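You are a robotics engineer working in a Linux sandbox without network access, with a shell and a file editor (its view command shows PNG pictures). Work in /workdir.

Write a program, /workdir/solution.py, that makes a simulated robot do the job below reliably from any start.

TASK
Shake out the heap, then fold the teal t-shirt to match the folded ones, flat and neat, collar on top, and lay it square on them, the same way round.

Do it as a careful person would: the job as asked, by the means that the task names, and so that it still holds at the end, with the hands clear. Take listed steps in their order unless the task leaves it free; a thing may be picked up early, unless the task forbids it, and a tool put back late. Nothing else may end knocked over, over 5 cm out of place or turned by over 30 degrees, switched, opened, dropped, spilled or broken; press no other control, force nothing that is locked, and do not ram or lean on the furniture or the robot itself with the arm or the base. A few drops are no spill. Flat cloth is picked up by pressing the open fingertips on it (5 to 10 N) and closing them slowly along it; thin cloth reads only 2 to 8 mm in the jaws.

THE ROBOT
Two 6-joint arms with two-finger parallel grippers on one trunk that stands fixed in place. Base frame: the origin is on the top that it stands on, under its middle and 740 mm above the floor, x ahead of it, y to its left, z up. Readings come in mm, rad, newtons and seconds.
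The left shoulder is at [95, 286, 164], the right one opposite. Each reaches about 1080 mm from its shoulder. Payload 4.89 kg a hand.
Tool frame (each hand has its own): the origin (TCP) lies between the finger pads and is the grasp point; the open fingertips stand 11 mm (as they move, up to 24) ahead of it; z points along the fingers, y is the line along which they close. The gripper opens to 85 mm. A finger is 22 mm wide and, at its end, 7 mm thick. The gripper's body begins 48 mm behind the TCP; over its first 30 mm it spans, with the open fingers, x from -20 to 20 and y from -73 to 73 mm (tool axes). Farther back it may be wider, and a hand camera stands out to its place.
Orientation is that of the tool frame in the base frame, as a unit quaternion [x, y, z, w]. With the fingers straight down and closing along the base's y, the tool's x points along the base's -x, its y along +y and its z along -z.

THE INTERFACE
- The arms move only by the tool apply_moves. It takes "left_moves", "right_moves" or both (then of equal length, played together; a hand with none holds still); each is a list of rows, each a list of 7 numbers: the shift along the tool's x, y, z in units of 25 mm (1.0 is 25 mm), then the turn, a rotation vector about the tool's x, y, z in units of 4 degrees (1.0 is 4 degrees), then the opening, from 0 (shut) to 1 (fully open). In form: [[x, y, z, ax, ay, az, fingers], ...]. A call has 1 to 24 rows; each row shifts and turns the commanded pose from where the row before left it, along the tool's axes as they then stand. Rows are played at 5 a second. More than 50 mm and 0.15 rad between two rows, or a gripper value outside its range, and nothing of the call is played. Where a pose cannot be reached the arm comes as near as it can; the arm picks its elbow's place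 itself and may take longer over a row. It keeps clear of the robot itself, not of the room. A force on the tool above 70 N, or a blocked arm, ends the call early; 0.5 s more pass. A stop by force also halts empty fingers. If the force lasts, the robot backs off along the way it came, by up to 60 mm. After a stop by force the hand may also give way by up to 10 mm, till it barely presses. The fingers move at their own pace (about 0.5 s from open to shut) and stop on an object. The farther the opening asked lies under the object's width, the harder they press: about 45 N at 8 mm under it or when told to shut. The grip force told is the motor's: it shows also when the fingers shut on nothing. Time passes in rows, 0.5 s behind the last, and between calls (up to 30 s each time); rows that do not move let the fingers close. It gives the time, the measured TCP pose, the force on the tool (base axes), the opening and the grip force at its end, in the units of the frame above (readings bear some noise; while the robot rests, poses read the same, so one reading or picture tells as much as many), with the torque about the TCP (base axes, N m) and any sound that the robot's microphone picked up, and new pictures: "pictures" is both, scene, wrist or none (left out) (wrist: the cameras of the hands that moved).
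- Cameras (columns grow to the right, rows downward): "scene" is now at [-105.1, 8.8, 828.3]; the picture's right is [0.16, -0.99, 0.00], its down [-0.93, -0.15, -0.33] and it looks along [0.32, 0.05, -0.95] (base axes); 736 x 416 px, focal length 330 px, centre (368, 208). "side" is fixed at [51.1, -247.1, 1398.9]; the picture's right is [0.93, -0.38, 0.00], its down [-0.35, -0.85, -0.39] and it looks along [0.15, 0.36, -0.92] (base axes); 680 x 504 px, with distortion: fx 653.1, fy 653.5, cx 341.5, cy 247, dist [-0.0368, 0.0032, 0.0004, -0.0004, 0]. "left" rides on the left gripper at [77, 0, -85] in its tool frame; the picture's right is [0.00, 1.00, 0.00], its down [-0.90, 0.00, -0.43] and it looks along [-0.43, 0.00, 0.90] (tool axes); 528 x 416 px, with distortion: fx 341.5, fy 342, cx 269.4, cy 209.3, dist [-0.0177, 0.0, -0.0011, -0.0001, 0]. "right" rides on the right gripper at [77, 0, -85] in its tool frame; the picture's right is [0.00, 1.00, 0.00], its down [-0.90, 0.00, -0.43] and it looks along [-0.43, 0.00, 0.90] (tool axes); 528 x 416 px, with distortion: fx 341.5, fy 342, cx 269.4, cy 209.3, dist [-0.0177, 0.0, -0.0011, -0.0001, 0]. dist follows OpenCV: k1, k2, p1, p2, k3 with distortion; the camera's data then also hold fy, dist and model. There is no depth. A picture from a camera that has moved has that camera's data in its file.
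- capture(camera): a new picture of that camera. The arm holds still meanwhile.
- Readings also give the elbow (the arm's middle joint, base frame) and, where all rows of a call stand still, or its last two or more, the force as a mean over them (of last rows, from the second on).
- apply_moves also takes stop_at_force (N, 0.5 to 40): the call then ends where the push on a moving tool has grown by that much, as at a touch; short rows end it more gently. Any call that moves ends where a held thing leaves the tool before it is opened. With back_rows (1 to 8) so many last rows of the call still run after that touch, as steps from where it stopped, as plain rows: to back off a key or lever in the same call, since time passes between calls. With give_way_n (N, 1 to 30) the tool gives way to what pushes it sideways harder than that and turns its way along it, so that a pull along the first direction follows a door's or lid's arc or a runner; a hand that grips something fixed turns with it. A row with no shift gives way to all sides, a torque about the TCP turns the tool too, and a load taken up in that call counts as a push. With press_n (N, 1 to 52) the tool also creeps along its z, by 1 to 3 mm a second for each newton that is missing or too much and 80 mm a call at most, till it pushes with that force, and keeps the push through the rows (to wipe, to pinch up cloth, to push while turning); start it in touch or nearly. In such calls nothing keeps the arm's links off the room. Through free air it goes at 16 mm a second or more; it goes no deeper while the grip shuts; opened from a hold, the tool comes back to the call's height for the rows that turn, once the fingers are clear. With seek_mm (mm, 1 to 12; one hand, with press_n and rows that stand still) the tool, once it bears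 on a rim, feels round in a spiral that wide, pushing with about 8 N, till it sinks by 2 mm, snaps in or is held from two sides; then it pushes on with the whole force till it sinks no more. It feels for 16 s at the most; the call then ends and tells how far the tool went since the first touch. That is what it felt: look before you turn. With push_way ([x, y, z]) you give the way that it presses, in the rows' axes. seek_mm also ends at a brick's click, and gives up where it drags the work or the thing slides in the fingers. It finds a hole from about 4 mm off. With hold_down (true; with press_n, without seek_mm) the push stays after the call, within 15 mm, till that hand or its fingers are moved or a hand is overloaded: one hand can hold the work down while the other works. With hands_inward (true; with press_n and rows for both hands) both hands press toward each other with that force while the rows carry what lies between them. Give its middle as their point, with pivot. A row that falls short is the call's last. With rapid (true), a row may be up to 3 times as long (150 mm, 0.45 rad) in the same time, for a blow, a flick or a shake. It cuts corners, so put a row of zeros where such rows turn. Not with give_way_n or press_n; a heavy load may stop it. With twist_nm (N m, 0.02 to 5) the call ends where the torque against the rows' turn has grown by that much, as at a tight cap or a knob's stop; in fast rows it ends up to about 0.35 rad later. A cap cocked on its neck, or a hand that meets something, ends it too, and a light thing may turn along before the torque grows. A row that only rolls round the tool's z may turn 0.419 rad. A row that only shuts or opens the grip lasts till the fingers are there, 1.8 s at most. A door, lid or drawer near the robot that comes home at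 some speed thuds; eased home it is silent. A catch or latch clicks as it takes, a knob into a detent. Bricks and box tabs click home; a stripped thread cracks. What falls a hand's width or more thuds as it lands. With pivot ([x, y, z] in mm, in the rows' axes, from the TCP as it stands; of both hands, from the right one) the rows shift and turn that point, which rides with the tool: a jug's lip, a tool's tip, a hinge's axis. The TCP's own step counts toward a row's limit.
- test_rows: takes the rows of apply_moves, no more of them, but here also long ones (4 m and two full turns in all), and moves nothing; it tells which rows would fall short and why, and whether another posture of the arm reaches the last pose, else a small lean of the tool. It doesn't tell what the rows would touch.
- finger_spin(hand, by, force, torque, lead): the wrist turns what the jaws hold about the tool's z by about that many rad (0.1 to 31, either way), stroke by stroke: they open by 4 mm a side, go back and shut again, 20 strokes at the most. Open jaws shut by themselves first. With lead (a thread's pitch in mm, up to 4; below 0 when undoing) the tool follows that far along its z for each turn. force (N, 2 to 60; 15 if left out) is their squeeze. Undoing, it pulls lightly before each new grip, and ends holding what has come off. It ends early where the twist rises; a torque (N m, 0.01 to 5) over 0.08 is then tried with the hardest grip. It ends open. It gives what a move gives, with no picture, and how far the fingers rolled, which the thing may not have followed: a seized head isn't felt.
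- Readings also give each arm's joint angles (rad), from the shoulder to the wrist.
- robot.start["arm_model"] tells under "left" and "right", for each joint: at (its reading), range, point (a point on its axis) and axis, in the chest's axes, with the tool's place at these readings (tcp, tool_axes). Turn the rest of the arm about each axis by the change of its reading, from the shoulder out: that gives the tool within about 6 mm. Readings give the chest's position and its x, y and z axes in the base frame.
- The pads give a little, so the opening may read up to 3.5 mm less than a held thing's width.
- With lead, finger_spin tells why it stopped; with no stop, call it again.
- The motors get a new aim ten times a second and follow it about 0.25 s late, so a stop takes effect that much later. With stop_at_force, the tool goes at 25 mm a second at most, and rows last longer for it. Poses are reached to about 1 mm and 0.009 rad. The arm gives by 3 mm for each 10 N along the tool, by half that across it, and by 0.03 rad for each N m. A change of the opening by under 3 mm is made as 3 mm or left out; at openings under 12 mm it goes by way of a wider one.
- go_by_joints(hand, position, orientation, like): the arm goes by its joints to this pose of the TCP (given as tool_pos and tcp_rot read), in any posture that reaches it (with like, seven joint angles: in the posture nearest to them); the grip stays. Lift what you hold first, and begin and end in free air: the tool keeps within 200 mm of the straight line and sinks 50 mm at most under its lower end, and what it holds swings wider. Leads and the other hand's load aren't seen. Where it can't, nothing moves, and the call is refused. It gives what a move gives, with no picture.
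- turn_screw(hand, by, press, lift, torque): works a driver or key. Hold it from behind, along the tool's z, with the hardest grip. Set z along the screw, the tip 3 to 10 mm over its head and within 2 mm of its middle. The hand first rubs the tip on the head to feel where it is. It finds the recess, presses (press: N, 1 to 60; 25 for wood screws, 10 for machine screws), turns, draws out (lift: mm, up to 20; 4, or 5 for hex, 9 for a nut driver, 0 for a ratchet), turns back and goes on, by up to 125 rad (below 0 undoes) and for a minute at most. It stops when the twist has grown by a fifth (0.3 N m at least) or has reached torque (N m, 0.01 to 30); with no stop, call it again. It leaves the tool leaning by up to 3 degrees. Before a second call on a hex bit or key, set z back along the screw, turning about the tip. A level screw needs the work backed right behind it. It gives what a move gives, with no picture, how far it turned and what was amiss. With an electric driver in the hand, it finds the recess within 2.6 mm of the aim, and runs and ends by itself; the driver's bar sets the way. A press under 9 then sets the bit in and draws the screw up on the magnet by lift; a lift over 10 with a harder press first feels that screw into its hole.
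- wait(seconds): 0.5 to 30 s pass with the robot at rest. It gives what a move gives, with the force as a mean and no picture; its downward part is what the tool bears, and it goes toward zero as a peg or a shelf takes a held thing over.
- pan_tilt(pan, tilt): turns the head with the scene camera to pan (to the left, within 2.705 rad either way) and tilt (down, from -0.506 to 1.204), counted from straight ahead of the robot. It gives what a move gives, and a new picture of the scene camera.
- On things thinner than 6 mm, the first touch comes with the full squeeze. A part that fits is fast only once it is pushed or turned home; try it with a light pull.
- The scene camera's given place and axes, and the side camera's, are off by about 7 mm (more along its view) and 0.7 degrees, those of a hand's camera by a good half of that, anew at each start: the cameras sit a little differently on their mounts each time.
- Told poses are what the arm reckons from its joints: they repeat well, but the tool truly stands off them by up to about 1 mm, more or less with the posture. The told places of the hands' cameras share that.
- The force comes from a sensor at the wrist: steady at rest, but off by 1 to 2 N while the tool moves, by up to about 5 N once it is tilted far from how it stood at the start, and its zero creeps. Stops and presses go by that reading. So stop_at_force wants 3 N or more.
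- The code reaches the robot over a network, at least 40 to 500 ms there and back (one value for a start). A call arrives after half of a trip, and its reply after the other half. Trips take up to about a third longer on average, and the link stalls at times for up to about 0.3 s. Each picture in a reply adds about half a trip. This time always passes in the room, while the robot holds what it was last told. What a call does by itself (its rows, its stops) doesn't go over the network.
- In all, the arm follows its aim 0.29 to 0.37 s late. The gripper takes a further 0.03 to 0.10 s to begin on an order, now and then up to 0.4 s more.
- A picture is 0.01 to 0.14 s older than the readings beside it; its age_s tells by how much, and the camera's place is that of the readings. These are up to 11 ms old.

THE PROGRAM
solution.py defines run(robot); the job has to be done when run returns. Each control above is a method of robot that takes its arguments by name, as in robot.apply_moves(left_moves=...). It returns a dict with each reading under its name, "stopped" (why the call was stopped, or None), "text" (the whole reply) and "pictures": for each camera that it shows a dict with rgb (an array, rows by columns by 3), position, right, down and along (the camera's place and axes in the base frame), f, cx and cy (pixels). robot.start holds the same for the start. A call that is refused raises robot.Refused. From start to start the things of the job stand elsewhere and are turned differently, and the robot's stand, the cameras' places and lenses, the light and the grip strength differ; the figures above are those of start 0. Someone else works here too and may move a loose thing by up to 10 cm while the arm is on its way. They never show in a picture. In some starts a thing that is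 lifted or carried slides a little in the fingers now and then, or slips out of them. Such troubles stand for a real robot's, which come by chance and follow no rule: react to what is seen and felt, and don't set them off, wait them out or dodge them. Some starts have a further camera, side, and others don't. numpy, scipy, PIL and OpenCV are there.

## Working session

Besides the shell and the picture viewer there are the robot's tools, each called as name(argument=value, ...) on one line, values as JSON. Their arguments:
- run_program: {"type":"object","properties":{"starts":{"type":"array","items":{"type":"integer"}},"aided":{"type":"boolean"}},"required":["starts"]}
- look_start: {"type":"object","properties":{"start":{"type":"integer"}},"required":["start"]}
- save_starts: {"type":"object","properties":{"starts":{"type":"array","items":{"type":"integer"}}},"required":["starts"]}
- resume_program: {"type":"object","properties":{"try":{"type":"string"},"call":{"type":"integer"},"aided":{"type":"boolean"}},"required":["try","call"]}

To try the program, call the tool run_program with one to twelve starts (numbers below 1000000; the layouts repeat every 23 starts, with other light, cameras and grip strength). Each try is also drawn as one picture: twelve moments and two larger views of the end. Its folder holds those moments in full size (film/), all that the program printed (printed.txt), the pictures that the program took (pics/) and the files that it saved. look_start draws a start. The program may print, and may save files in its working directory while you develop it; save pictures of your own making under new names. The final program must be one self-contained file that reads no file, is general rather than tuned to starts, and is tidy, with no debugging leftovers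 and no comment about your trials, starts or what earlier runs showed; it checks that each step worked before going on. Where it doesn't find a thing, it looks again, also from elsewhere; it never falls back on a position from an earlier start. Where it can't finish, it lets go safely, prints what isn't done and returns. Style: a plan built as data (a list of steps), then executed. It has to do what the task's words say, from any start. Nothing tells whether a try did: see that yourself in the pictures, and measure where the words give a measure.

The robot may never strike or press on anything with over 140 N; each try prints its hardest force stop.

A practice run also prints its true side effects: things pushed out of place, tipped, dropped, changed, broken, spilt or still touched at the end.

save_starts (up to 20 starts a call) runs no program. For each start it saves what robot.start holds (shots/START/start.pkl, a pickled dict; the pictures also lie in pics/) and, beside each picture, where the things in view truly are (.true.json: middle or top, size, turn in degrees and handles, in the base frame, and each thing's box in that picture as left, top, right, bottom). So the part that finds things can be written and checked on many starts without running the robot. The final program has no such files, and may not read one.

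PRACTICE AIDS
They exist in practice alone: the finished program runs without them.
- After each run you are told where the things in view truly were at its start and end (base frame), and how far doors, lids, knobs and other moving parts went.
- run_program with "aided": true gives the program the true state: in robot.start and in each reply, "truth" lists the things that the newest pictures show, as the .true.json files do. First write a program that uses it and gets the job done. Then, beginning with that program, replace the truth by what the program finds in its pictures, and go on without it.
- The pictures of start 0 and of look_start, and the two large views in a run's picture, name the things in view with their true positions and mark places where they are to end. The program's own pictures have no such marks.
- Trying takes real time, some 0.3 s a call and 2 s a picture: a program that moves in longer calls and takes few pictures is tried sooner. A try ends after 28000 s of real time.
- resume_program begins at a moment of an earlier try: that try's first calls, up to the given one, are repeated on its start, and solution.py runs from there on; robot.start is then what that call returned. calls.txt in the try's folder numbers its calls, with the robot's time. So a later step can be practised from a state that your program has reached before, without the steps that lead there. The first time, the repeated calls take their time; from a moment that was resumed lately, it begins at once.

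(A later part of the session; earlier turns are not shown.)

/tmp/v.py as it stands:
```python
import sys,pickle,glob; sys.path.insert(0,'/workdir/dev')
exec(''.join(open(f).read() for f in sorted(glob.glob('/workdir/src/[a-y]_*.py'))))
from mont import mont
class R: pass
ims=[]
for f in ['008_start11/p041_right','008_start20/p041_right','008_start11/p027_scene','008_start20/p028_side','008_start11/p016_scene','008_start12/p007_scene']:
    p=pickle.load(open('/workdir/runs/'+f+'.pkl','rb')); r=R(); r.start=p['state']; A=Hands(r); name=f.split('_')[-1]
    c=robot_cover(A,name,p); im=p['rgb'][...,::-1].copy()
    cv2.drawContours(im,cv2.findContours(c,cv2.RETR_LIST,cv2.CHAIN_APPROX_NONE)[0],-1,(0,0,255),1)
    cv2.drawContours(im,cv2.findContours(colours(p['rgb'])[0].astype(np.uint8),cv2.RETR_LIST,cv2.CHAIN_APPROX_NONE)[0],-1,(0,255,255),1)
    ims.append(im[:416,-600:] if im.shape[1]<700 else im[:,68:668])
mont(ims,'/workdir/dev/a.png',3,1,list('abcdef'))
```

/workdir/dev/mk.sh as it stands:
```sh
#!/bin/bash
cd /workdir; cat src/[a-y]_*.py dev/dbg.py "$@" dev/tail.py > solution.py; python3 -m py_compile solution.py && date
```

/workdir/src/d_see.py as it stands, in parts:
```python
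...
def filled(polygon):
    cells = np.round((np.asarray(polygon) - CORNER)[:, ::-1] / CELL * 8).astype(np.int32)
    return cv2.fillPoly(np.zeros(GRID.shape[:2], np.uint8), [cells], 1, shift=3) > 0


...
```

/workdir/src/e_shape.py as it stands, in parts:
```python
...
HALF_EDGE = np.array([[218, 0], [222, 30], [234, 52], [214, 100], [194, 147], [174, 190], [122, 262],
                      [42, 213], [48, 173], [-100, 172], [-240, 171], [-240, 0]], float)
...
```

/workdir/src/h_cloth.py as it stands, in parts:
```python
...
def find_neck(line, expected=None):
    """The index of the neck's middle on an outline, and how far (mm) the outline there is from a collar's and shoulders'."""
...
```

```bash
cd /workdir && cat src/j_job.py
```

```text
# ---------------------------------------------------------------- the job

BODY = both_sides(HALF_EDGE[8:11], 12)
HEM = resampled(np.array([[-240.0, 150.0], [-240.0, -150.0]]), 12)
SHOULDERS = both_sides(HALF_EDGE[:5], 12)
ENDS = np.vstack([HEM, SHOULDERS])[abs(np.vstack([HEM, SHOULDERS])[:, 1]) < 85]
OPEN_SIDE, FOLDED_SIDE = resampled(HALF_EDGE[8:11], 10), resampled(np.array([[150, FOLD_LINE], [-220, FOLD_LINE]]), 10)
FIRST_ARCS, LATER_ARCS, NECK_MISFITS, HEM_MISFIT = (150, 130), (195, 172, 150), (2.4, 2.0, 2.0), 7.7
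MOST_ROUNDS, SPREAD_AREA, STICKS_OUT, SLEEVES_OUT = 6, 6e4, FOLD_LINE + 38, 222.0


class Spoilt(Trouble):
    """The shirt lies so that trying the same step again is of no use."""


class Sight:
    """The shirt as it was seen from above."""

    def __init__(self, view, cloth):
        self.view, self.cloth = view, cloth
        self.line, self.depth, self.clear = outline(cloth), depth_in(cloth), depth_in(view.seen)

    def grip_at(self, index, reach=26.0):
        """A place for a pinch inside a point of the outline: the middle of the cloth within reach of it."""
        return GRID[self.cloth & (norm(GRID - self.line[index]) < reach)].mean(0)

    def yaw_at(self, index):
        return bearing(self.line[(index + 8) % len(self.line)] - self.line[index - 8])

    def ink(self):
        return area(grown(self.cloth, -8) & self.view.seen & ~self.view.teal & ~self.view.wood)

    def sides(self, middle, arc):
        """The indices that far along the outline from an index: the one on the wearer's left first, where that is the neck."""
        sense = -1 if self.ink() > 300 else 1
        return [(middle + side * sense * int(arc / CELL)) % len(self.line) for side in (1, -1)]

    def peaks(self, score, apart):
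        """Indices on the outline with the highest scores, each well apart from those before it."""
        while np.isfinite(score.max()):
            index = int(np.argmax(score))
            yield index
            score = np.where(norm(self.line - self.line[index]) < apart, -np.inf, score)

    def tips(self, reach, count):
        """Indices of the sharp corners that reach farthest."""
        return list(itertools.islice(self.peaks(reach + 35 * np.minimum(bends(self.line, 24.0), 1.6), 35), count))


class Worker(Eyes):
    """Finds the shirt on the table and handles it."""

    def __init__(self, robot):
        super().__init__(robot)
        self.site = self.trail = self.lane = self.bed = self.sight = self.region = None
        self.lowest = 0.0

    def cloth_in(self, view, near):
        """The shirt's mask in a view: the teal near a place that is not the pile's."""
        cloths = [blob for blob in blobs(solid(view.hide(self.site.pile_box)) & (self.site.table > -120)) if area(blob) > 2500]
        if not cloths:
            raise Trouble("the shirt is not seen")
        return max(cloths, key=lambda blob: area(blob & (norm(GRID - near) < 300)) + 0.01 * area(blob))

    def expect(self, frame, shape, lowest=0.0):
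        """Notes where the shirt is being laid, and on which side of the frame its part that hung lowest will lie."""
        points = frame(resampled(np.vstack([shape, shape[:1]]), 70))
        self.region, self.lowest = points[sample(self.site.table, points) > -40], frame.angle + lowest

    def see(self, height=4.0):
        """The shirt, seen anew unless it has not been touched since."""
        if self.sight is None:
            if self.region is None:
                self.travel(ASIDE, opening=dict.fromkeys(HANDS, 1.0))
                rough = self.cloth_in(self.head_view((300, 0, 0), 15.0), self.lane.origin)
                self.region = outline(grown(hull(rough), 60), 70)
            points, self.region = self.region, None
            view = self.look(points, height)
            cloth = self.cloth_in(view, points.mean(0))
            unseen = grown(cloth, 8) & ~view.seen & (self.site.free > 12) & (self.site.board > 30)
            if area(unseen) > 500:
                view.add(self.look(GRID[unseen].mean(0) + rim(np.array([120, 120]), 60), height).hide(self.site.pile_box))
                cloth = self.cloth_in(view, points.mean(0))
            self.sight, self.region = Sight(view, cloth), outline(grown(hull(cloth), 30), 70)
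        return self.sight

    def measure_pile(self, places):
        for place in places:
            pile = measure_pile(self.look(place + rim(PILE_HALF + 45, 60), PILE_TOP - 5))
            if pile is not None:
                return pile
        raise Trouble("the pile is not seen")

    def holds(self, hand):
        return self.opening[hand] == 0 and self.width(hand) > 1.0

    def check_hold(self, hands):
        if not all(self.holds(hand) for hand in hands):
            raise Trouble("the cloth is not in the fingers")

    def approach(self, poses, others=ASIDE, floor=120.0):
        """Brings the opened fingers down to the first of each hand's poses."""
        if not poses:
            raise Trouble("the arms have no room to take the cloth there")
        self.sight = None
        hover = {hand: (stops[0][0] + HOVER * UP, stops[0][1]) for hand, stops in poses.items()}
        self.travel({**others, **hover}, floor, opening=dict.fromkeys(poses, PINCH_OPENING / 85))
        self.go(legs(poses, None, 1))

    def squeeze(self, hands, anchor=None):
        """Presses the fingertips on the cloth and shuts them; the finger nearer to an anchor point stays where it is."""
        rows, widths = {}, np.linspace(PINCH_OPENING, 12.5, 5)
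        for hand in hands:
            side = 0 if anchor is None else np.sign(self.axes(hand)[:2, 1] @ (anchor - self.tip(hand)[:2]))
            closing = [[0, side * (widths[0] - widths[1]) / 50, 0, 0, 0, 0, width / 85] for width in widths]
            rows[hand] = [[0] * 6 + [widths[0] / 85], *closing, [0] * 7]
        self.send(rows, press_n=PINCH_FORCE)
        self.check_hold(hands)

    def pinch(self, poses, anchor=None, **options):
        """Pinches the cloth at the first of each hand's poses, and returns the rest of them."""
        self.approach(poses, **options)
        self.squeeze(poses, anchor)
        return legs(poses, 1)

    def take(self, lead, poses):
        """Pinches the cloth with both hands, one of them first where it has a lead; returns the rest of the poses."""
        if lead:
            self.go(self.pinch(lead), speed=200)
            self.pinch({hand: stops for hand, stops in poses.items() if hand not in lead}, others={}, floor=200.0)
        else:
            self.pinch(poses)
        return legs(poses, 1)

    def put(self, poses, speed):
        """Carries the cloth through the poses, lets go at the last but one and draws off to the last."""
        self.go(legs(poses, None, -1), speed=speed)
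        self.grip(dict.fromkeys(poses, 0.4))
        self.go(legs(poses, -1))

    def shake(self, hands, way, slack=np.zeros(3)):
        """Swings the hands to and fro along a level direction, after each has given the cloth some slack."""
        stroke = at(90 * way, 30)
        if self.track_room(self.lines({hand: [(self.place(hand) + stroke, self.axes(hand))] for hand in hands})) < 0:
            stroke = -80 * UP
        shifts = [0 * stroke] + [stroke, 0 * stroke, -stroke, 0 * stroke] * 2 + [0 * stroke] * 2
        self.send({hand: [[*self.axes(hand).T @ shift / 25, 0, 0, 0, 0] for shift in [-SIDE[hand] * slack] + shifts]
                   for hand in hands}, rapid=True)
        self.check_hold(hands)

    def hang(self, poses):
        """Lifts the shirt through the poses, draws it taut on the way to the last of them and shakes it.

        Returns half the span at which it was taut."""
        self.go(legs(poses, None, -1), speed=350)
        self.check_hold(HANDS)
        self.go(legs(poses, -1), stop_at_force=3, speed=60)
        self.check_hold(HANDS)
        span = self.tip("left") - self.tip("right")
        self.shake(HANDS, -perp(unit(span[:2])), 10 * unit(span))
        return norm(span) / 2

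    def lay(self, poses):
        self.go(legs(poses, None, 1), rest=3)
        self.check_hold(HANDS)
        self.put(legs(poses, 1), 240)

    def lay_line(self, poses):
        """Hangs the shirt from one hand, shakes it and lays it along the trail."""
        self.go(legs(poses, None, 2), speed=400)
        self.check_hold(poses)
        self.expect(self.trail, CORNERS * [TRAIL_HALF + 50, 110], np.pi)
        self.shake(poses, self.trail.axes[0])
        self.put(legs(poses, 2), 300)

    def let_go(self):
        """Lowers what the hands hold onto the table, opens them and lifts them off it."""
        holding = tuple(hand for hand in HANDS if self.holds(hand) and self.tip(hand)[2] > 150)
        shut = [hand for hand in HANDS if self.opening[hand] < 0.9]
        with contextlib.suppress(Trouble):
            if holding:
                self.region, self.lowest = None, self.lane.angle
                middle = np.mean([self.tip(hand)[:2] for hand in holding], 0)
                for end in (-60, 30):
                    poses = self.onward(holding, [[Station(at(0.7 * (self.tip(hand)[:2] - middle) + self.lane([along, 0]), z), self.yaw(hand))
                                                   for along, z in ((FAR_END - 80, self.tip(hand)[2]), (end, 70))] for hand in holding], TURNS_ROUND)
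                    if poses:
                        self.go(poses)
                        break
        with contextlib.suppress(Trouble):
            if shut:
                self.sight = None
                self.grip(dict.fromkeys(shut, 0.5))
                self.shift({hand: max(5.0, 150 - self.tip(hand)[2]) * UP for hand in shut})
        self.unwind()


class Job(Worker):
    """The steps of the job. Each checks what it began with or left, and raises Trouble where that is amiss."""

    def __init__(self, robot):
        super().__init__(robot)
        self.shirt, self.on_pile, self.by_hem, self.rounds, self.lays = None, False, False, 0, 0

    def survey(self):
        self.keep_off = self.sight = None
        self.travel(ASIDE, opening=dict.fromkeys(HANDS, 1.0))
        view = self.head_view((300, 0, 0), 0.0)
        table, rough = find_table(view), find_pile(view.level(PILE_TOP - 5))
        places = ([] if rough is None else [rough.origin]) + [np.array([330.0, y]) for y in (400, -400, 0)]
        self.site = Site(table, self.measure_pile(places))
        self.keep_off = self.site.pile_rods
        self.lane, self.bed = choose_lane(self.site), choose_bed(self.site)
        self.trail = self.lane and choose_trail(self.site, self.lane)
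        if self.trail is None or self.bed is None:
            raise Trouble("no place on the table is fit for folding")
        self.region = outline(grown(hull(self.cloth_in(view, self.lane.origin)), 60), 70)

    def lift_heap(self):
        """Takes the top layer near the shirt's middle, feeling down for it step by step, and shakes the shirt out from there."""
        base, self.on_pile, self.by_hem = PILE_TOP * self.on_pile, False, False
        if base:
            spots = self.site.pile(self.dice.uniform(-50, 50, (12, 2)))
        else:
            depth = np.minimum(self.see().depth, self.site.free - 20)
            spots = GRID[depth >= min(60.0, 0.7 * depth.max())]
            spots = spots[self.dice.integers(len(spots), size=12)]
        plans = (self.site.plan([trail_way(self.trail, pinch_at(spot, 0.0, base + 34))], [TURNS_ROUND])[1] for spot in spots)
        poses = next((poses for poses in plans if poses), None)
        self.approach(poses)
        hand, = poses
        for drop in (12, 11, 0):
            self.grip({hand: 0.0})
            if self.holds(hand):
                break
            self.shift({hand: -max(drop, 1) * UP}, opening={hand: PINCH_OPENING / 85})
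        else:
            if base:
                raise Trouble("the shirt is not on the pile")
            self.squeeze(poses)
        self.lay_line(legs(poses, 1))

    def hang_by_tip(self):
        """Shakes the shirt out from the tip that hung lowest, so that it lies with two opposite corners at its ends."""
        sight = self.see()
        for tip in sight.tips(sight.line @ heading(self.lowest), 5):
            pinch = pinch_at(sight.grip_at(tip), sight.yaw_at(tip))
            turns = self.site.pinch_turns(pinch.tip[:2], pinch.yaw, TURNS_ROUND)
            poses = turns and self.site.plan([trail_way(self.trail, pinch)], [turns])[1]
            if poses:
                self.rounds = self.lays = 0
                return self.lay_line(self.pinch(poses))
        raise Spoilt("no tip of the shirt can be taken")

    def neck_in(self, sight):
        """The index of the neck on the outline, or None where the shoulders do not show or were taken too often."""
        printed = find_print(sight.view, sight.cloth)
        expected = printed and printed(HALF_EDGE[0])
        if self.by_hem and not printed:
            along, across = self.lane.local(sight.line).T
            expected = sight.line[np.argmax(along - 2 * abs(across))]
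        neck, misfit = find_neck(sight.line, expected)
        width = np.ptp(sight.line @ unit(np.subtract(*sight.line[sight.sides(neck, 110)])))
        if self.lays < len(NECK_MISFITS) and area(sight.cloth) > 8e4 and width > 330 and (self.by_hem or misfit < NECK_MISFITS[self.lays]):
            return neck
        return None

    def hem_takes(self, sight):
        """Takes at the hem's corners, if it shows: first the one that will leave the shirt face down."""
        misfit, middle, half = find_hem(sight.line, self.lowest)
        yaw = bearing(sight.line[(middle + 50) % len(sight.line)] - sight.line[middle - 50])
        grips = np.array([sight.grip_at(index) for index in sight.sides(middle, -half)])
        for order, inward in ((1, perp(heading(yaw))), (-1, None)) if misfit < HEM_MISFIT else ():
            turns = [self.site.pinch_turns(grip, yaw, corner_turns(-np.sign((grip - grips.mean(0)) @ heading(yaw)))) for grip in grips[::order]]
            if all(turns):
                yield Take(grips[::order], [yaw, yaw], turns, inward)

    def tip_takes(self, sight):
        """Takes at the tip that hung lowest and the one farthest from it, or at the next best ones."""
        pairs = [(first + second, low, far) for first, low in enumerate(sight.tips(sight.line @ heading(self.lowest), 3))
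                 for second, far in enumerate(sight.tips(norm(sight.line - sight.line[low]), 4))]
        for _, *pair in sorted(pairs):
            pair.sort(key=lambda index: -sight.line[index] @ perp(heading(self.lane.angle / 2)))
            grips, yaws = np.array([sight.grip_at(index, 30) for index in pair]), [sight.yaw_at(index) for index in pair]
            turns = [self.site.pinch_turns(grip, yaw, TURNS_ROUND) for grip, yaw in zip(grips, yaws)]
            if all(turns) and norm(grips[0] - grips[1]) > 130:
                yield Take(grips, yaws, turns, None)

    def spread_once(self, sight):
        """Takes the shirt by its hem, or else by two tips, stretches it, shakes it and spreads it on the lane."""
        for take, by_hem in itertools.chain(zip(self.hem_takes(sight), [True] * 2), zip(self.tip_takes(sight), [False] * 12)):
            lift = plan_lift(self.site, take, self.lane, lane_ways)
            if lift:
                break
        else:
            raise Spoilt("the shirt cannot be taken with both hands")
        self.rounds, self.lays, self.by_hem = self.rounds + 1, 0, False
        half = self.hang(self.take(*lift)) - 8
        for span in (half, 0.8 * half):
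            for _, ways in spreading_options(self.site, self.lane, [self.yaw(hand) for hand in HANDS], span):
                poses = self.onward(HANDS, ways, TURNS_ROUND[:3])
                if poses:
                    self.expect(self.lane, np.vstack([LANE_EDGE, LANE_EDGE[::-1] * [1, -1]]) * [1.12, 1.25])
                    self.lay(poses)
                    self.by_hem = by_hem and 125 < half < 185
                    return
        raise Trouble("the arms have no room to spread the shirt")

    def spread_out(self):
        """Goes from corners to corners until the shoulders show."""
        while self.neck_in(self.see()) is None:
            if self.rounds >= MOST_ROUNDS or (self.rounds and area(self.see().cloth) < SPREAD_AREA):
                raise Spoilt("the shirt is still tangled")
            self.spread_once(self.see())

    def lay_flat(self):
        """Takes the shirt by its shoulders, shakes it and lays it face down on its bed."""
        sight = self.see()
        neck, lift = self.neck_in(sight), None
        for arc in () if neck is None else LATER_ARCS if self.lays else FIRST_ARCS:
            spots = sight.sides(neck, arc)
            yaws = [sight.yaw_at(spot) for spot in spots]
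            grips = sight.line[spots] + 8 * np.array([perp(heading(yaw)) for yaw in yaws])
            turns = [self.site.pinch_turns(grip, yaw, EDGE_TURNS) for grip, yaw in zip(grips, yaws)]
            lift = all(turns) and plan_lift(self.site, Take(grips, yaws, turns, unit(grips.mean(0) - sight.line[neck])), self.bed, shoulder_ways)
            if lift:
                break
        if not lift:
            self.lays = len(NECK_MISFITS)
            raise Spoilt("the shoulders cannot be taken")
        self.lays, self.by_hem = self.lays + 1, False
        poses, count = self.take(*lift), len(bed_ways(self.bed, (0, 0), 0)[0])
        half = self.hang(legs(poses, None, -count)) - 6
        self.expect(self.bed, EDGE * 1.06, np.pi)
        self.lay(self.onward(HANDS, bed_ways(self.bed, squared([self.yaw(hand) for hand in HANDS], self.bed), half)) or legs(poses, -count))
        self.shirt = self.bed

    def in_sight(self, sight, model):
        """The points of a model of the shirt that are seen on the open table."""
        points = self.shirt(model)
        return model[(sample(self.site.free, points) > 5) & (sample(sight.clear, points) > 8)]

    def refit(self, sight, model):
        for scale in (20.0, 8.0):
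            shown = self.in_sight(sight, model)
            if len(shown) < len(model) / 4:
                raise Spoilt("too little of the shirt is seen")
            self.shirt, _ = fit_edge(sight.depth, shown, self.shirt, scale)

    def flatness(self, sight):
        """How far the sides, the hem and the shoulders lie off their places, the share in creases, the print seen and the sleeves' reach."""
        self.refit(sight, np.vstack([BODY, HEM, SHOULDERS]))
        off = [np.percentile([0, *abs(sample(sight.depth, self.shirt(self.in_sight(sight, model))))], 90) for model in (BODY, HEM, SHOULDERS)]
        across = self.shirt.local(sight.line)[:, 1]
        sleeves = [(side * across).max() for side in (1, -1) if len(self.in_sight(sight, np.array([[90, side * SLEEVES_OUT]])))]
        return (*off, creases(sight.view, filled(self.shirt(CORNERS * [225, 150]))), sight.ink(), min(sleeves, default=SLEEVES_OUT))

    def check_flat(self):
        sight = self.see()
        sides, hem, shoulders, creased, ink, sleeves = self.flatness(sight)
        if sides > 14 or hem > 14 or shoulders > 18 or creased > 0.05 or ink > 300:
            raise Spoilt("the shirt does not lie flat and face down")
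        if sleeves < SLEEVES_OUT and self.neck_in(sight) is not None:
            raise Spoilt("a sleeve is rolled in")

    def fold(self, poses, toward, speed):
        """Pinches an edge without drawing the shirt along, and carries it over to where a mirror shows the pinch."""
        rest = self.pinch(poses, self.shirt.origin)
        for hand, stops in rest.items():
            drift = (self.place(hand) - poses[hand][0][0])[:2]
            shares = np.minimum(1, np.arange(1, len(stops) + 1) / (len(stops) - 1))
            rest[hand] = [(place + at(drift - 2 * share * (drift @ toward) * toward, 0), axes) for (place, axes), share in zip(stops, shares)]
        self.put(rest, speed)

    def loose_grips(self, sight, side):
        """For the upper and the lower part of one side, where it sticks out beyond its fold: places to take it, best first."""
        local, found = self.shirt.local(sight.line) * [1, side], []
        for region, slant in ((local[:, 0] > -70, 0.45), (local[:, 0] <= -70, -0.25)):
            score = np.where(region & (local[:, 1] > STICKS_OUT), local @ [slant, 1], -np.inf)
            grips = (sight.grip_at(index, 22) for index in sight.peaks(score, 25))
            found.append([self.shirt.local(grip) * [1, side] for grip in
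                          itertools.islice((grip for grip in grips if self.site.pinch_turns(grip, self.shirt.angle)), 4)])
        return [grips for grips in found if grips]

    def fold_side(self, side):
        """Folds the right side (-1) or, after it, the left one (1) onto the back."""
        for attempt in range(4):
            sight = self.see(8.0)
            edges = [FOLDED_SIDE if attempt else OPEN_SIDE, (FOLDED_SIDE if side > 0 else OPEN_SIDE) * [1, -1]]
            self.refit(sight, np.vstack([ENDS, *edges]) * [1, side])
            found = self.loose_grips(sight, side)
            if not found:
                return
            pairs = sorted(itertools.product(*map(enumerate, found)), key=lambda pair: sum(rank for rank, _ in pair))
            options = [[grip for _, grip in pair] for pair in pairs[:6]] + [[grip] for grips in found for grip in grips[:2]]
            plans = (self.site.plan(*side_ways(self.shirt, side, grips))[1] for grips in options)
            self.fold(next((poses for poses in plans if poses), None), self.shirt.axes[1], 140)
        raise Spoilt("the side does not stay folded")

    def box(self, sight, length):
        """The frame and the half sizes of the folded shirt, which has to be square and of about this half length."""
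        frame, half, misses = fit_box(sight.line, self.shirt)
        if abs(half - [length, PILE_HALF[1]]).max() > 16 or misses.max() > 24 or misses.min() < -32:
            raise Spoilt("the shirt is not folded square")
        return frame, half

    def fold_half(self):
        sight = self.see(8.0)
        self.shirt, half = self.box(sight, 230)
        local = self.shirt.local(sight.line)
        hem = local[local[:, 0] < 30 - half[0]]
        grips = np.array([hem[np.argsort(abs(hem[:, 1] - across))[:8]].mean(0) + [9, 0] for across in (half[1] - 24, 24 - half[1])])
        self.fold(self.site.plan(*half_ways(self.shirt, grips, local[:, 0].max()))[1], self.shirt.axes[0], 160)
        self.expect(self.shirt, CORNERS * [160, 150] + [117, 0])

    def stack(self):
        self.site = Site(self.site.table, self.measure_pile([self.site.pile.origin]))
        self.keep_off = self.site.pile_rods
        packet, half = self.box(self.see(18.0), PILE_HALF[0])
        ways, turns = stack_ways(Frame(packet([-half[0], 0]), packet.angle), Frame(self.site.pile([half[0], 0]), self.site.pile.angle), 2 * half[0])
        poses = self.pinch(self.site.plan(ways, turns)[1], packet.origin)
        self.go(legs(poses, None, -5), speed=180, rest=2)
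        self.on_pile = True
        self.put(legs(poses, -5), 120)

    def neatness(self):
        """Of the shirt on the pile: where its collar lies, its turn, how far its edges lie beyond the pile's and how far a part sticks out."""
        pile = self.site.pile
        view = self.look(pile(rim(PILE_HALF + 70, 60)), PILE_TOP + 15)
        cloths = blobs(solid(view) & filled(pile(CORNERS * (PILE_HALF + 120))))
        printed = cloths and find_print(view, cloths[0])
        if not printed:
            raise Spoilt("the print is not on top")
        box, half, misses = fit_box(outline(cloths[0]), pile)
        beyond = (abs(pile.local(box(CORNERS * half))) - PILE_HALF).max()
        return (*pile.local(printed(HALF_EDGE[0])), wrap(printed.angle + np.pi - pile.angle), beyond, misses.max())

    def check_stack(self):
        along, across, turn, beyond, out = self.neatness()
        if abs(along - COLLAR_AT) > 25 or abs(across) > 24 or abs(turn) > 0.17 or beyond > 22 or out > 13:
            raise Spoilt("the shirt does not lie neatly on the pile")


Step = collections.namedtuple("Step", "name action tries back")
PLAN = [
    Step("survey the table", Job.survey, 3, "survey the table"),
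    Step("shake out the heap", Job.lift_heap, 4, "survey the table"),
    Step("shake it out from a tip", Job.hang_by_tip, 3, "shake out the heap"),
    Step("spread it out", Job.spread_out, 3, "shake out the heap"),
    Step("lay it face down", Job.lay_flat, 2, "spread it out"),
    Step("check that it lies flat", Job.check_flat, 2, "spread it out"),
    Step("fold the right side in", lambda job: job.fold_side(-1), 3, "shake out the heap"),
    Step("fold the left side in", lambda job: job.fold_side(1), 3, "shake out the heap"),
    Step("fold it in half", Job.fold_half, 3, "shake out the heap"),
    Step("lay it on the pile", Job.stack, 3, "shake out the heap"),
    Step("check it on the pile", Job.check_stack, 3, "shake out the heap"),
]
TIME_LIMIT, MOST_TROUBLES = 1500.0, 80


def run(robot):
    job, names = Job(robot), [step.name for step in PLAN]
    index, tries, troubles = 0, 0, 0
    while index < len(PLAN) and troubles < MOST_TROUBLES and job.now["clock"] < TIME_LIMIT:
        step = PLAN[index]
        try:
            step.action(job)
            index, tries = index + 1, 0
        except Trouble as trouble:
            print(f"{step.name}: {trouble}")
            job.let_go()
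            tries, troubles = tries + 1, troubles + 1
            if isinstance(trouble, Spoilt) or tries >= step.tries:
                index, tries = names.index(step.back), 0
    job.let_go()
    with contextlib.suppress(Trouble):
        job.travel(DONE, opening=dict.fromkeys(HANDS, 1.0))
    if index < len(PLAN):
        print("Not done: " + "; ".join(names[index:]))
```

```bash
cd /workdir && cat dev/dbg.py dev/tail.py dev/v.py dev/mock.py dev/v2.py dev/v3.py dev/lib.py
```

```text
import time as _time, pickle as _pickle, os as _os, re as _re, sys as _sys
_T0 = _time.time(); _LOG = open("log.txt", "w"); _N = [0]
START = int(_re.findall(r"start(\d+)", _os.getcwd() + "start11")[0])
def log(*a):
    _print(*[np.round(x, 1).tolist() if isinstance(x, np.ndarray) else round(x, 2) if isinstance(x, float) else x for x in a], file=_LOG, flush=True)
_print = print
def print(*a): log("!!", *a); _print(*a)
_call = Arms.call
def _fr(f): return None if f is None else (*f.origin.tolist(), f.angle)
def _logged(self, control, **arguments):
    r = _call(self, control, **arguments); _N[0] += 1
    f = _sys._getframe(1); names = []
    while f and f.f_code.co_name != "run":
        if f.f_code.co_name not in ("send", "play", "<module>", "picture", "<dictcomp>", "<listcomp>", "<lambda>", "go", "view", "wrapped"): names.append(f.f_code.co_name)
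        f = f.f_back
    s = f"#{_N[0]} t={r['clock']:.1f} real={_time.time()-_T0:.0f} cpu={_time.process_time():.0f} {arguments.get('camera','')} {'<'.join(names)}"
    if control != "capture":
        for h in HANDS:
            if h + "_moves" in arguments or control == "wait":
                s += f" | {h[0]} {np.round(self.tip(h)).astype(int).tolist()} F{r[h+'_ft_force']} w{r[h+'_width']}"
    if r["stopped"]: s += " STOP " + r["stopped"][:70]
    for l in r.get("text", "").splitlines():
        if "out of reach" in l: s += " SHORT " + l[:10] + l[l.find("(row"):]
    if "SHORT" in s or (r["stopped"] and "stop_at_force" not in arguments): s += f" Q {self.joints('left').round(2).tolist()} {self.joints('right').round(2).tolist()}"
    log(s)
    for c, p in (r.get("pictures") or {}).items():
        site = getattr(self, "site", None)
        _pickle.dump(dict(p, names=names, frames={k: _fr(getattr(self, k, None)) for k in ("lane", "bed", "shirt", "trail")}, pile=site and _fr(site.pile),
                          state={k: v for k, v in r.items() if k not in ("pictures", "text")}), open(f"p{_N[0]:03d}_{c}.pkl", "wb"))
    t = truth(r)
    if t and r.get("pictures"): log("     truth", t["own_corners"], "neck", t["neck"], "open", t["lies_open"], "top", t["top_z"])
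    return r
Arms.call = _logged
def truth(r, name="teal t-shirt"):
    T = r.get("truth") or []
    for t in (T if isinstance(T, list) else T["things"]):
        if t["name"] == name: return t

def _watch(owner, name, show):
    inner = owner[name] if isinstance(owner, dict) else getattr(owner, name)
    def wrapped(*a, **k):
        r = inner(*a, **k); log("    ", name, show(r, *a)); return r
    owner.__setitem__(name, wrapped) if isinstance(owner, dict) else setattr(owner, name, wrapped)
_watch(globals(), "find_neck", lambda r, line, e=None: f"{line[r[0]].round()} misfit {r[1]:.1f} expected {e is not None and e.round()} area {cv2.contourArea(line.astype(np.float32))/1e3:.0f}")
_watch(globals(), "choose_bed", lambda r, site: r and (r.origin, round(np.degrees(r.angle))))
_watch(globals(), "choose_trail", lambda r, *a: r and (r.origin, round(np.degrees(r.angle))))
_watch(globals(), "choose_lane", lambda r, site: r and (r.origin, round(np.degrees(r.angle))))
_watch(globals(), "plan_lift", lambda r, site, take, *a: (take.grips.round().tolist(), r and (r[0] and list(r[0]), True)))
_watch(globals(), "find_hem", lambda r, line, f: f"{line[r[1]].round()} misfit {r[0]:.1f} half {r[2]}")
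_watch(globals(), "fit_box", lambda r, *a: f"{r[0].origin.round()} {np.degrees(r[0].angle):.0f} size {(2*r[1]).round()} out {r[2].max():.0f} in {r[2].min():.0f}")
_watch(globals(), "measure_pile", lambda r, *a: r and (r.origin.round().tolist(), round(np.degrees(r.angle), 1)))
_watch(Job, "flatness", lambda r, *a: np.round(r, 3).tolist())
_watch(Job, "neatness", lambda r, *a: np.round(r, 2).tolist())
_watch(Job, "hang", lambda r, *a: round(r))

_run = run
def run(robot):
    try:
        _run(robot)
    except Exception:
        import traceback
        log(traceback.format_exc()); print("EXC", traceback.format_exc().strip().splitlines()[-1])
TIME_LIMIT = 500.0
"""Stand-in for the robot with painted pictures: checks control flow and that calls are well formed."""
import os, runpy, time
exec(open('/workdir/dev/lib.py').read())
def texture(f):
    v=load(f); m=max(blobs(solid(v)),key=lambda b:area(b&(norm(GRID-[380,-60])<200))); return v.rgb,m
class Mock:
    class Refused(Exception): pass
    def __init__(s, n):
        s.start=pickle.load(open(f'/workdir/shots/{n}/start.pkl','rb')); s.st=dict(s.start); s.eyes=Eyes(s)
        v,table,s.pile=site_of(n); s.bg=np.where((table>0)[...,None],np.uint8([170,125,80]),np.uint8([130,125,125]))
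        m=solid(v)&~filled(s.pile(CORNERS*(PILE_HALF+45)))&(table>0); s.cloth=[(blobs(m)[0],(50,125,125))]
        s.D=texture('/workdir/runs/012_start14/p025_right.pkl'); s.sides=set(); s.cam=dict(s.start['pictures']['scene']); s.cpu=time.process_time()
    def out(s,**k): return {**s.st,'pictures':{},'stopped':None,**k}
    def frames(s):
        f=sys._getframe(); d={}
        while f: d.setdefault(f.f_code.co_name,f.f_locals); f=f.f_back
        return d
    def released(s):
        d=s.frames(); job=d['run']['job']; T=(50,125,125)
        if 'shake_out' in d:
            F=Frame(job.lane([-35,0]),job.lane.angle); m=filled(F(EDGE*[1,1])); P=F.local(GRID); m&=(P[...,0]>-130)&(job.site.posts>0)
            s.cloth=[(m,T)]+([(filled(F(GEM+[GEM_AT,0])),(120,70,170))] if int(os.environ.get('UP',1)) else [])
        elif 'lay_flat' in d: s.F=Frame(job.bed.origin+[4,-6],job.bed.angle+.03); s.sides=set(); s.cloth=[(filled(s.F(EDGE)),T)]
        elif 'fold_side' in d:
            s.sides.add(d['fold_side']['side']); E=EDGE.copy(); E[:,1]=np.clip(E[:,1],-107 if -1 in s.sides else -999,107 if 1 in s.sides else 999); s.cloth=[(filled(s.F(E)),T)]
        elif 'fold_half' in d: s.cloth=[(filled(s.F(CORNERS*[117,107]+[117,0])),T)]
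        elif 'stack' in d: s.cloth=[]
    def apply_moves(s,**k):
        lim=3 if k.get('rapid') else 1; opened=False
        for h in HANDS:
            rows=k.get(h+'_moves')
            if not rows: continue
            assert len(rows)<=24
            p=np.array(s.st[h+'_tool_pos'],float); R=Rotation.from_quat(s.st[h+'_tcp_rot']).as_matrix()
            for r in rows:
                r=np.array(r); assert norm(r[:3])*25<=50*lim and np.radians(norm(r[3:6])*4)<=0.15*lim and 0<=r[6]<=1, r
                p=p+R@r[:3]*25*(0.45 if 'stop_at_force' in k else 1); R=R@spin(np.radians(r[3:6]*4)*(0.45 if 'stop_at_force' in k else 1))
            q=inverse(h,p,R)[0]; opened|=s.st[h+'_width']<10 and rows[-1][6]>0
            s.st.update({h+'_tool_pos':p.tolist(),h+'_tcp_rot':Rotation.from_matrix(R).as_quat().tolist(),h+'_joint angles':np.insert(q,2,0).tolist(),h+'_width':max(4.5,85*rows[-1][6])})
            n=len(rows)
        s.st['clock']+=0.7+0.2*n
        if opened: s.released()
        return s.out(stopped='force' if 'stop_at_force' in k else None)
    def render(s,cam):
        d=s.frames()
        top=s.bg.copy()
        for m,c in s.cloth: top[m]=c[m] if np.ndim(c)==3 else c
        pile=np.zeros_like(top); pile[filled(s.pile(CORNERS*PILE_HALF))]=(50,125,125); pile[filled(s.pile(GEM*[-1,1]+[35,0]))]=(120,70,170)
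        h,w=cam['rgb'].shape[:2]; u,v=np.meshgrid(np.arange(w),np.arange(h)); cam={**cam,'dist':[0.]*5,'fy':cam['f']}
        ray=np.asarray(cam['along'])+((u-cam['cx'])/cam['f'])[...,None]*cam['right']+((v-cam['cy'])/cam['f'])[...,None]*cam['down']
        def at_z(im,z):
            P=cam['position']+ray*((z-cam['position'][2])/np.minimum(ray[...,2],-1e-3))[...,None]; c=((P[...,:2]-CORNER)/CELL).astype(np.float32)
            return cv2.remap(im,c[...,1],c[...,0],cv2.INTER_NEAREST)
        a,b=at_z(top,4),at_z(pile,45); cam['rgb']=np.where(b.any(-1,keepdims=True),b,a); return cam
    def capture(s,camera):
        m=s.eyes.mounts[camera]; p=np.array(s.st[camera+'_tool_pos']); R=Rotation.from_quat(s.st[camera+'_tcp_rot']).as_matrix()
        return s.out(pictures={camera:s.render({**m,'position':p+R@m['position'],**{k:R@m[k] for k in ('right','down','along')}})})
    def pan_tilt(s,pan,tilt):
        s.st['clock']+=1.4; a=np.array([np.cos(pan)*np.cos(tilt),np.sin(pan)*np.cos(tilt),-np.sin(tilt)]); r=np.array([np.sin(pan),-np.cos(pan),0])
        return s.out(pictures={'scene':s.render({**s.cam,'position':np.array(s.cam['position']),'along':a,'right':r,'down':np.cross(a,r)})})
    def wait(s,seconds): s.st['clock']+=seconds; return s.out()
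if __name__=='__main__':
  for n in map(int,sys.argv[1:]):
    d=f'/tmp/mock/m_start{n}'; os.system(f'rm -rf {d}'); os.makedirs(d); os.chdir(d); t=time.process_time(); M=Mock(n)
    runpy.run_path('/workdir/solution.py')['run'](M)
    print('==',n,'clock %.0f cpu %.0f'%(M.st['clock'],time.process_time()-t),flush=True)
# usage: v2.py cols scale filter rundirs... : wrist views laid flat, with frames, outline and neck
exec(open('/workdir/dev/lib.py').read())
import os,re
cols,scale,flt=int(sys.argv[1]),float(sys.argv[2]),sys.argv[3]; ims=[];labs=[]; HALF=int(os.environ.get('HALF',300)); ROW=os.environ.get('ROW')
def fr(t): return None if t is None else Frame(t[:2],t[2])
for pat in sys.argv[4:]:
  for d in sorted(glob.glob(pat if pat[0]=='/' else '/workdir/runs/'+pat),key=lambda d:(d.split('start')[0],int(d.split('start')[1]))):
    n0=len(ims)
    for f in sorted(glob.glob(d+'/p[0-9]*.pkl')):
        p=pickle.load(open(f,'rb')); name='<'.join(p['names'])
        if not re.search(flt,name): continue
        F={k:fr(v) for k,v in p['frames'].items()}; pile=fr(p['pile']); step=p['names'][-1]
        onpile='measure_pile' in name or 'check_stack' in name
        z=65. if 'check_stack' in name else 45. if onpile else 14. if step=='stack' else 4.
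        v=load(f,z); im=v.rgb[...,::-1].copy(); lab=''
        C=pile if onpile else F['lane'] if step in('shake_out','lay_flat') else F['shirt']
        if C is None: C=Frame((330,0),0)
        if step in ('shake_out','lay_flat'):
            m=blobs(solid(v)&~filled(pile(CORNERS*(PILE_HALF+20))))[0]; L=outline(m); pr=find_print(v,m); i,s=find_neck(L,pr); lab=f'{"P" if pr else "-"}{s:.1f}'
            draw(im,L,(0,255,0)); cv2.circle(im,tuple(px(L[i]).tolist()),3,(0,0,255),-1)
            if pr: draw(im,pr([[234,52],[234,-52],[89,0]]),(255,255,255))
        elif onpile and pile: draw(im,pile(CORNERS*PILE_HALF),(0,255,255))
        elif step=='check_flat': draw(im,C(EDGE),(0,255,255))
        elif step in('fold_side','fold_half','stack','tidy'): draw(im,C(CORNERS*[234,107]),(0,255,255))
        T=p['state'].get('truth') or []
        for t in (T if isinstance(T,list) else T['things']):
            if t['name']=='teal t-shirt':
                for j,P in enumerate(t['own_corners']+[t['neck']]): cv2.drawMarker(im,tuple(px(P).tolist()),[(0,0,255),(0,0,255),(0,255,255),(0,255,255),(255,0,255)][j],cv2.MARKER_CROSS,7,1)
                lab+=f" z{t['top_z']:.0f}"
        a=np.arange(HALF,-HALF,-2/scale); P=C(np.stack(np.meshgrid(a,a,indexing='ij'),-1)); c=((P-CORNER)/CELL).astype(np.float32)
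        ims.append(cv2.remap(im,c[...,1],c[...,0],cv2.INTER_LINEAR)); labs.append(d.split('start')[1]+' #'+os.path.basename(f)[1:4].lstrip('0')+' '+step[:9]+' '+lab)
    if ROW:
        del ims[n0+cols:]; del labs[n0+cols:]
        while len(ims)<n0+cols: ims.append(np.zeros((9,9,3),np.uint8)); labs.append('')
mont(ims,'/workdir/dev/a.png',cols,1,labs)
# usage: v3.py cols scale rundirs... : each look at the loose shirt with the grips then taken
exec(open('/workdir/dev/lib.py').read())
import os,re
cols,scale=int(sys.argv[1]),float(sys.argv[2]); ims=[];labs=[]; HALF=int(os.environ.get('HALF',300)); SKIP=int(os.environ.get('SKIP',0))
def fr(t): return None if t is None else Frame(t[:2],t[2])
for pat in sys.argv[3:]:
  for d in sorted(glob.glob(pat if pat[0]=='/' else '/workdir/runs/'+pat),key=lambda d:(d.split('start')[0],int(d.split('start')[1]))):
    n0=len(ims); log=open(d+'/log.txt').read().splitlines(); shots=[]; cur=None
    for l in log:
        m=re.match(r'#(\d+) t=([\d.]+) real=\d+ cpu=\d+ (\w*) (\S*)(.*)',l)
        if not m: continue
        if m[3] in('left','right') and re.search('see<(shake|lay_flat|check_flat)',m[4]):
            if cur is None or cur['grips'] or cur['n']<int(m[1])-2: cur=dict(n=int(m[1]),cam=m[3],grips=[],by='',t=m[2]); shots.append(cur)
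        elif cur and re.match('pinch<',m[4]):
            for h,x,y,z,w in re.findall(r'\| (\w) \[(-?\d+), (-?\d+), (-?\d+)\] F\[.*?\] w([\d.]+)',m[5]):
                if float(w)<25 and int(z)<60 and re.search('shake|lay_flat',m[4]): cur['grips'].append((h,int(x),int(y),float(w))); cur['by']=m[4].split('<')[-1]
    for s in shots[SKIP:SKIP+cols]:
        f=d+'/p%03d_%s.pkl'%(s['n'],s['cam']); p=pickle.load(open(f,'rb')); F={k:fr(v) for k,v in p['frames'].items()}; pile=fr(p['pile'])
        v=load(f,4.); im=v.rgb[...,::-1].copy(); m=blobs(solid(v)&~filled(pile(CORNERS*(PILE_HALF+20))))[0]; L=outline(m); pr=find_print(v,m); i,sc=find_neck(L,pr); lab=f'{"P" if pr else "-"}{sc:.1f}'
        cv2.circle(im,tuple(px(L[i]).tolist()),3,(255,255,255),-1)
        for h,x,y,w in s['grips']: cv2.circle(im,tuple(px([x,y]).tolist()),8,(0,255,0) if h=='l' else (0,140,255),2 if w>1 else 1)
        T=p['state'].get('truth') or []
        for t in (T if isinstance(T,list) else T['things']):
            if t['name']=='teal t-shirt':
                for j,P in enumerate(t['own_corners']+[t['neck']]): cv2.drawMarker(im,tuple(px(P).tolist()),[(0,0,255),(0,0,255),(0,255,255),(0,255,255),(255,0,255)][j],cv2.MARKER_CROSS,11,2)
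        C=Frame((GRID[m].min(0)+GRID[m].max(0))/2,0)
        a=np.arange(HALF,-HALF,-2/scale); c=((C(np.stack(np.meshgrid(a,a,indexing='ij'),-1))-CORNER)/CELL).astype(np.float32)
        ims.append(cv2.remap(im,c[...,1],c[...,0],cv2.INTER_AREA)); labs.append(d.split('start')[1]+'#%d %s %s'%(s['n'],s['by'][:3],lab))
    while len(ims)%cols: ims.append(np.zeros((9,9,3),np.uint8)); labs.append('')
mont(ims,'/workdir/dev/a.png',cols,1,labs)
import glob,sys,pickle,json
sys.path.insert(0,'/workdir/dev')
exec(''.join(open(f).read() for f in sorted(glob.glob('/workdir/src/[a-y]_*.py'))))
PILES = {0: (539.0, 343.0, 25.0), 1: (312.0, 255.0, 102.0), 2: (428.0, 330.0, 32.0), 3: (432.0, 304.0, 36.0), 4: (279.0, 285.0, 88.0), 5: (193.0, 215.0, 87.0), 6: (168.0, -214.0, -101.0), 7: (459.0, 195.0, 27.0), 8: (516.0, 322.0, 38.0), 9: (521.0, 280.0, 58.0), 10: (334.0, 252.0, 72.0), 11: (391.0, 395.0, 98.0), 12: (320.0, 317.0, 77.0), 13: (359.0, 317.0, 79.0), 14: (311.0, 369.0, 66.0), 15: (435.0, 225.0, 52.0), 16: (356.0, 333.0, 96.0), 17: (433.0, 185.0, 43.0), 18: (310.0, 472.0, 111.0), 19: (483.0, 198.0, 49.0), 20: (370.0, 362.0, 115.0), 21: (345.0, 370.0, 66.0), 22: (182.0, -212.0, -98.0)}
def pile_of(n): x,y,a=PILES[n%23]; return Frame((x,y),np.radians(a-90))
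from mont import mont
class _R: pass
def load(f,z=4.0):
    p=pickle.load(open(f,'rb')); r=_R(); r.start=p['state']; return View(p,robot_cover(Hands(r),f.split('_')[-1][:-4],p),z)
def px(P): return np.round((np.asarray(P)[...,:2]-CORNER)[...,::-1]/CELL).astype(np.int32)
def draw(im,P,col=(0,0,255),closed=True): cv2.polylines(im,[px(P)],closed,col,1)
def crop(im,x0,x1,y0,y1):
    (a,b),(c,d)=px([[x0,y0],[x1,y1]]); return im[max(b,0):d,max(a,0):c][::-1,::-1].copy()
def edge(im,m,col): cv2.drawContours(im,cv2.findContours(m.astype(np.uint8),cv2.RETR_LIST,cv2.CHAIN_APPROX_NONE)[0],-1,col,1)
def site_of(n):
    import os
    f=f'/workdir/runs/014_start{n}/p002_scene.pkl'
    if os.path.exists(f): v=load(f,0.)
    else:
        s=pickle.load(open(f'/workdir/shots/{n}/start.pkl','rb')); r=_R(); r.start=s; p=s['pictures']['scene']; v=View(p,robot_cover(Hands(r),'scene',p),0.)
    return v,find_table(v),pile_of(n)
def dataset(pat=''):
    import re
    un=lambda b:np.unpackbits(b)[:GRID.shape[0]*GRID.shape[1]].reshape(GRID.shape[:2])>0
    for key,d in pickle.load(open('/tmp/data.pkl','rb')).items():
        if d is None or not re.search(pat,key): continue
        v=View.__new__(View); v.__dict__.update(d['view']); v.rgb=cv2.imdecode(v.rgb,1)
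        for k in ('teal','purple','wood','seen'): setattr(v,k,un(getattr(v,k)))
        yield key,v,un(d['cloth']),d['truth']
```

```bash
cd /workdir && python3 - <<'E'
import re
s=open('dev/mock.py').read()
s=s.replace("""        if 'shake_out' in d:
""","""        if 'lay_line' in d:
            F=job.trail; s.cloth=[(filled(F([[-235,0],[-100,50],[100,70],[235,0],[0,-60]]))&(job.site.posts>0),T)]
        elif 'spread_once' in d:
""")
s=s.replace("elif 'stack' in d: s.cloth=[]","elif 'stack' in d: s.cloth=[]")
open('dev/mock.py','w').write(s)
s=open('dev/v2.py').read()
s=s.replace("onpile='measure_pile' in name or 'check_stack' in name","onpile='measure_pile' in name or 'check_stack' in name")
s=s.replace("F['lane'] if step in('shake_out','lay_flat') else F['shirt']","F['lane'] if step in('shake_out','lay_flat','lift_heap','hang_by_tip','spread_out') else F['shirt']")
s=s.replace("if step in ('shake_out','lay_flat'):","if step in ('shake_out','lay_flat','spread_out'):")
s=s.replace("find_neck(L,pr)","find_neck(L,pr and pr(HALF_EDGE[0]))")
open('dev/v2.py','w').write(s)
s=open('dev/v3.py').read()
s=s.replace("find_neck(L,pr)","find_neck(L,pr and pr(HALF_EDGE[0]))")
s=s.replace("re.search('see<(shake|lay_flat|check_flat)',m[4])","re.search('see<(shake|lay_flat|check_flat|lift_heap|hang_by|spread_out)',m[4])")
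s=s.replace("re.match('pinch<',m[4])","re.match('pinch<|squeeze<|grip<lift_heap',m[4])")
s=s.replace("re.search('shake|lay_flat',m[4])","re.search('shake|lay_flat|lift_heap|hang_by|spread_out',m[4])")
open('dev/v3.py','w').write(s)
E
dev/mk.sh dev/v.py; export OMP_NUM_THREADS=1; (timeout 500 python3 dev/mock.py 14 & timeout 500 python3 dev/mock.py 3; wait) 2>&1 | tail -40
```

```text
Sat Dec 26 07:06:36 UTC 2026
== 14 clock 170 cpu 25
fold the right side in: no free way for the arms
== 3 clock 175 cpu 27
```

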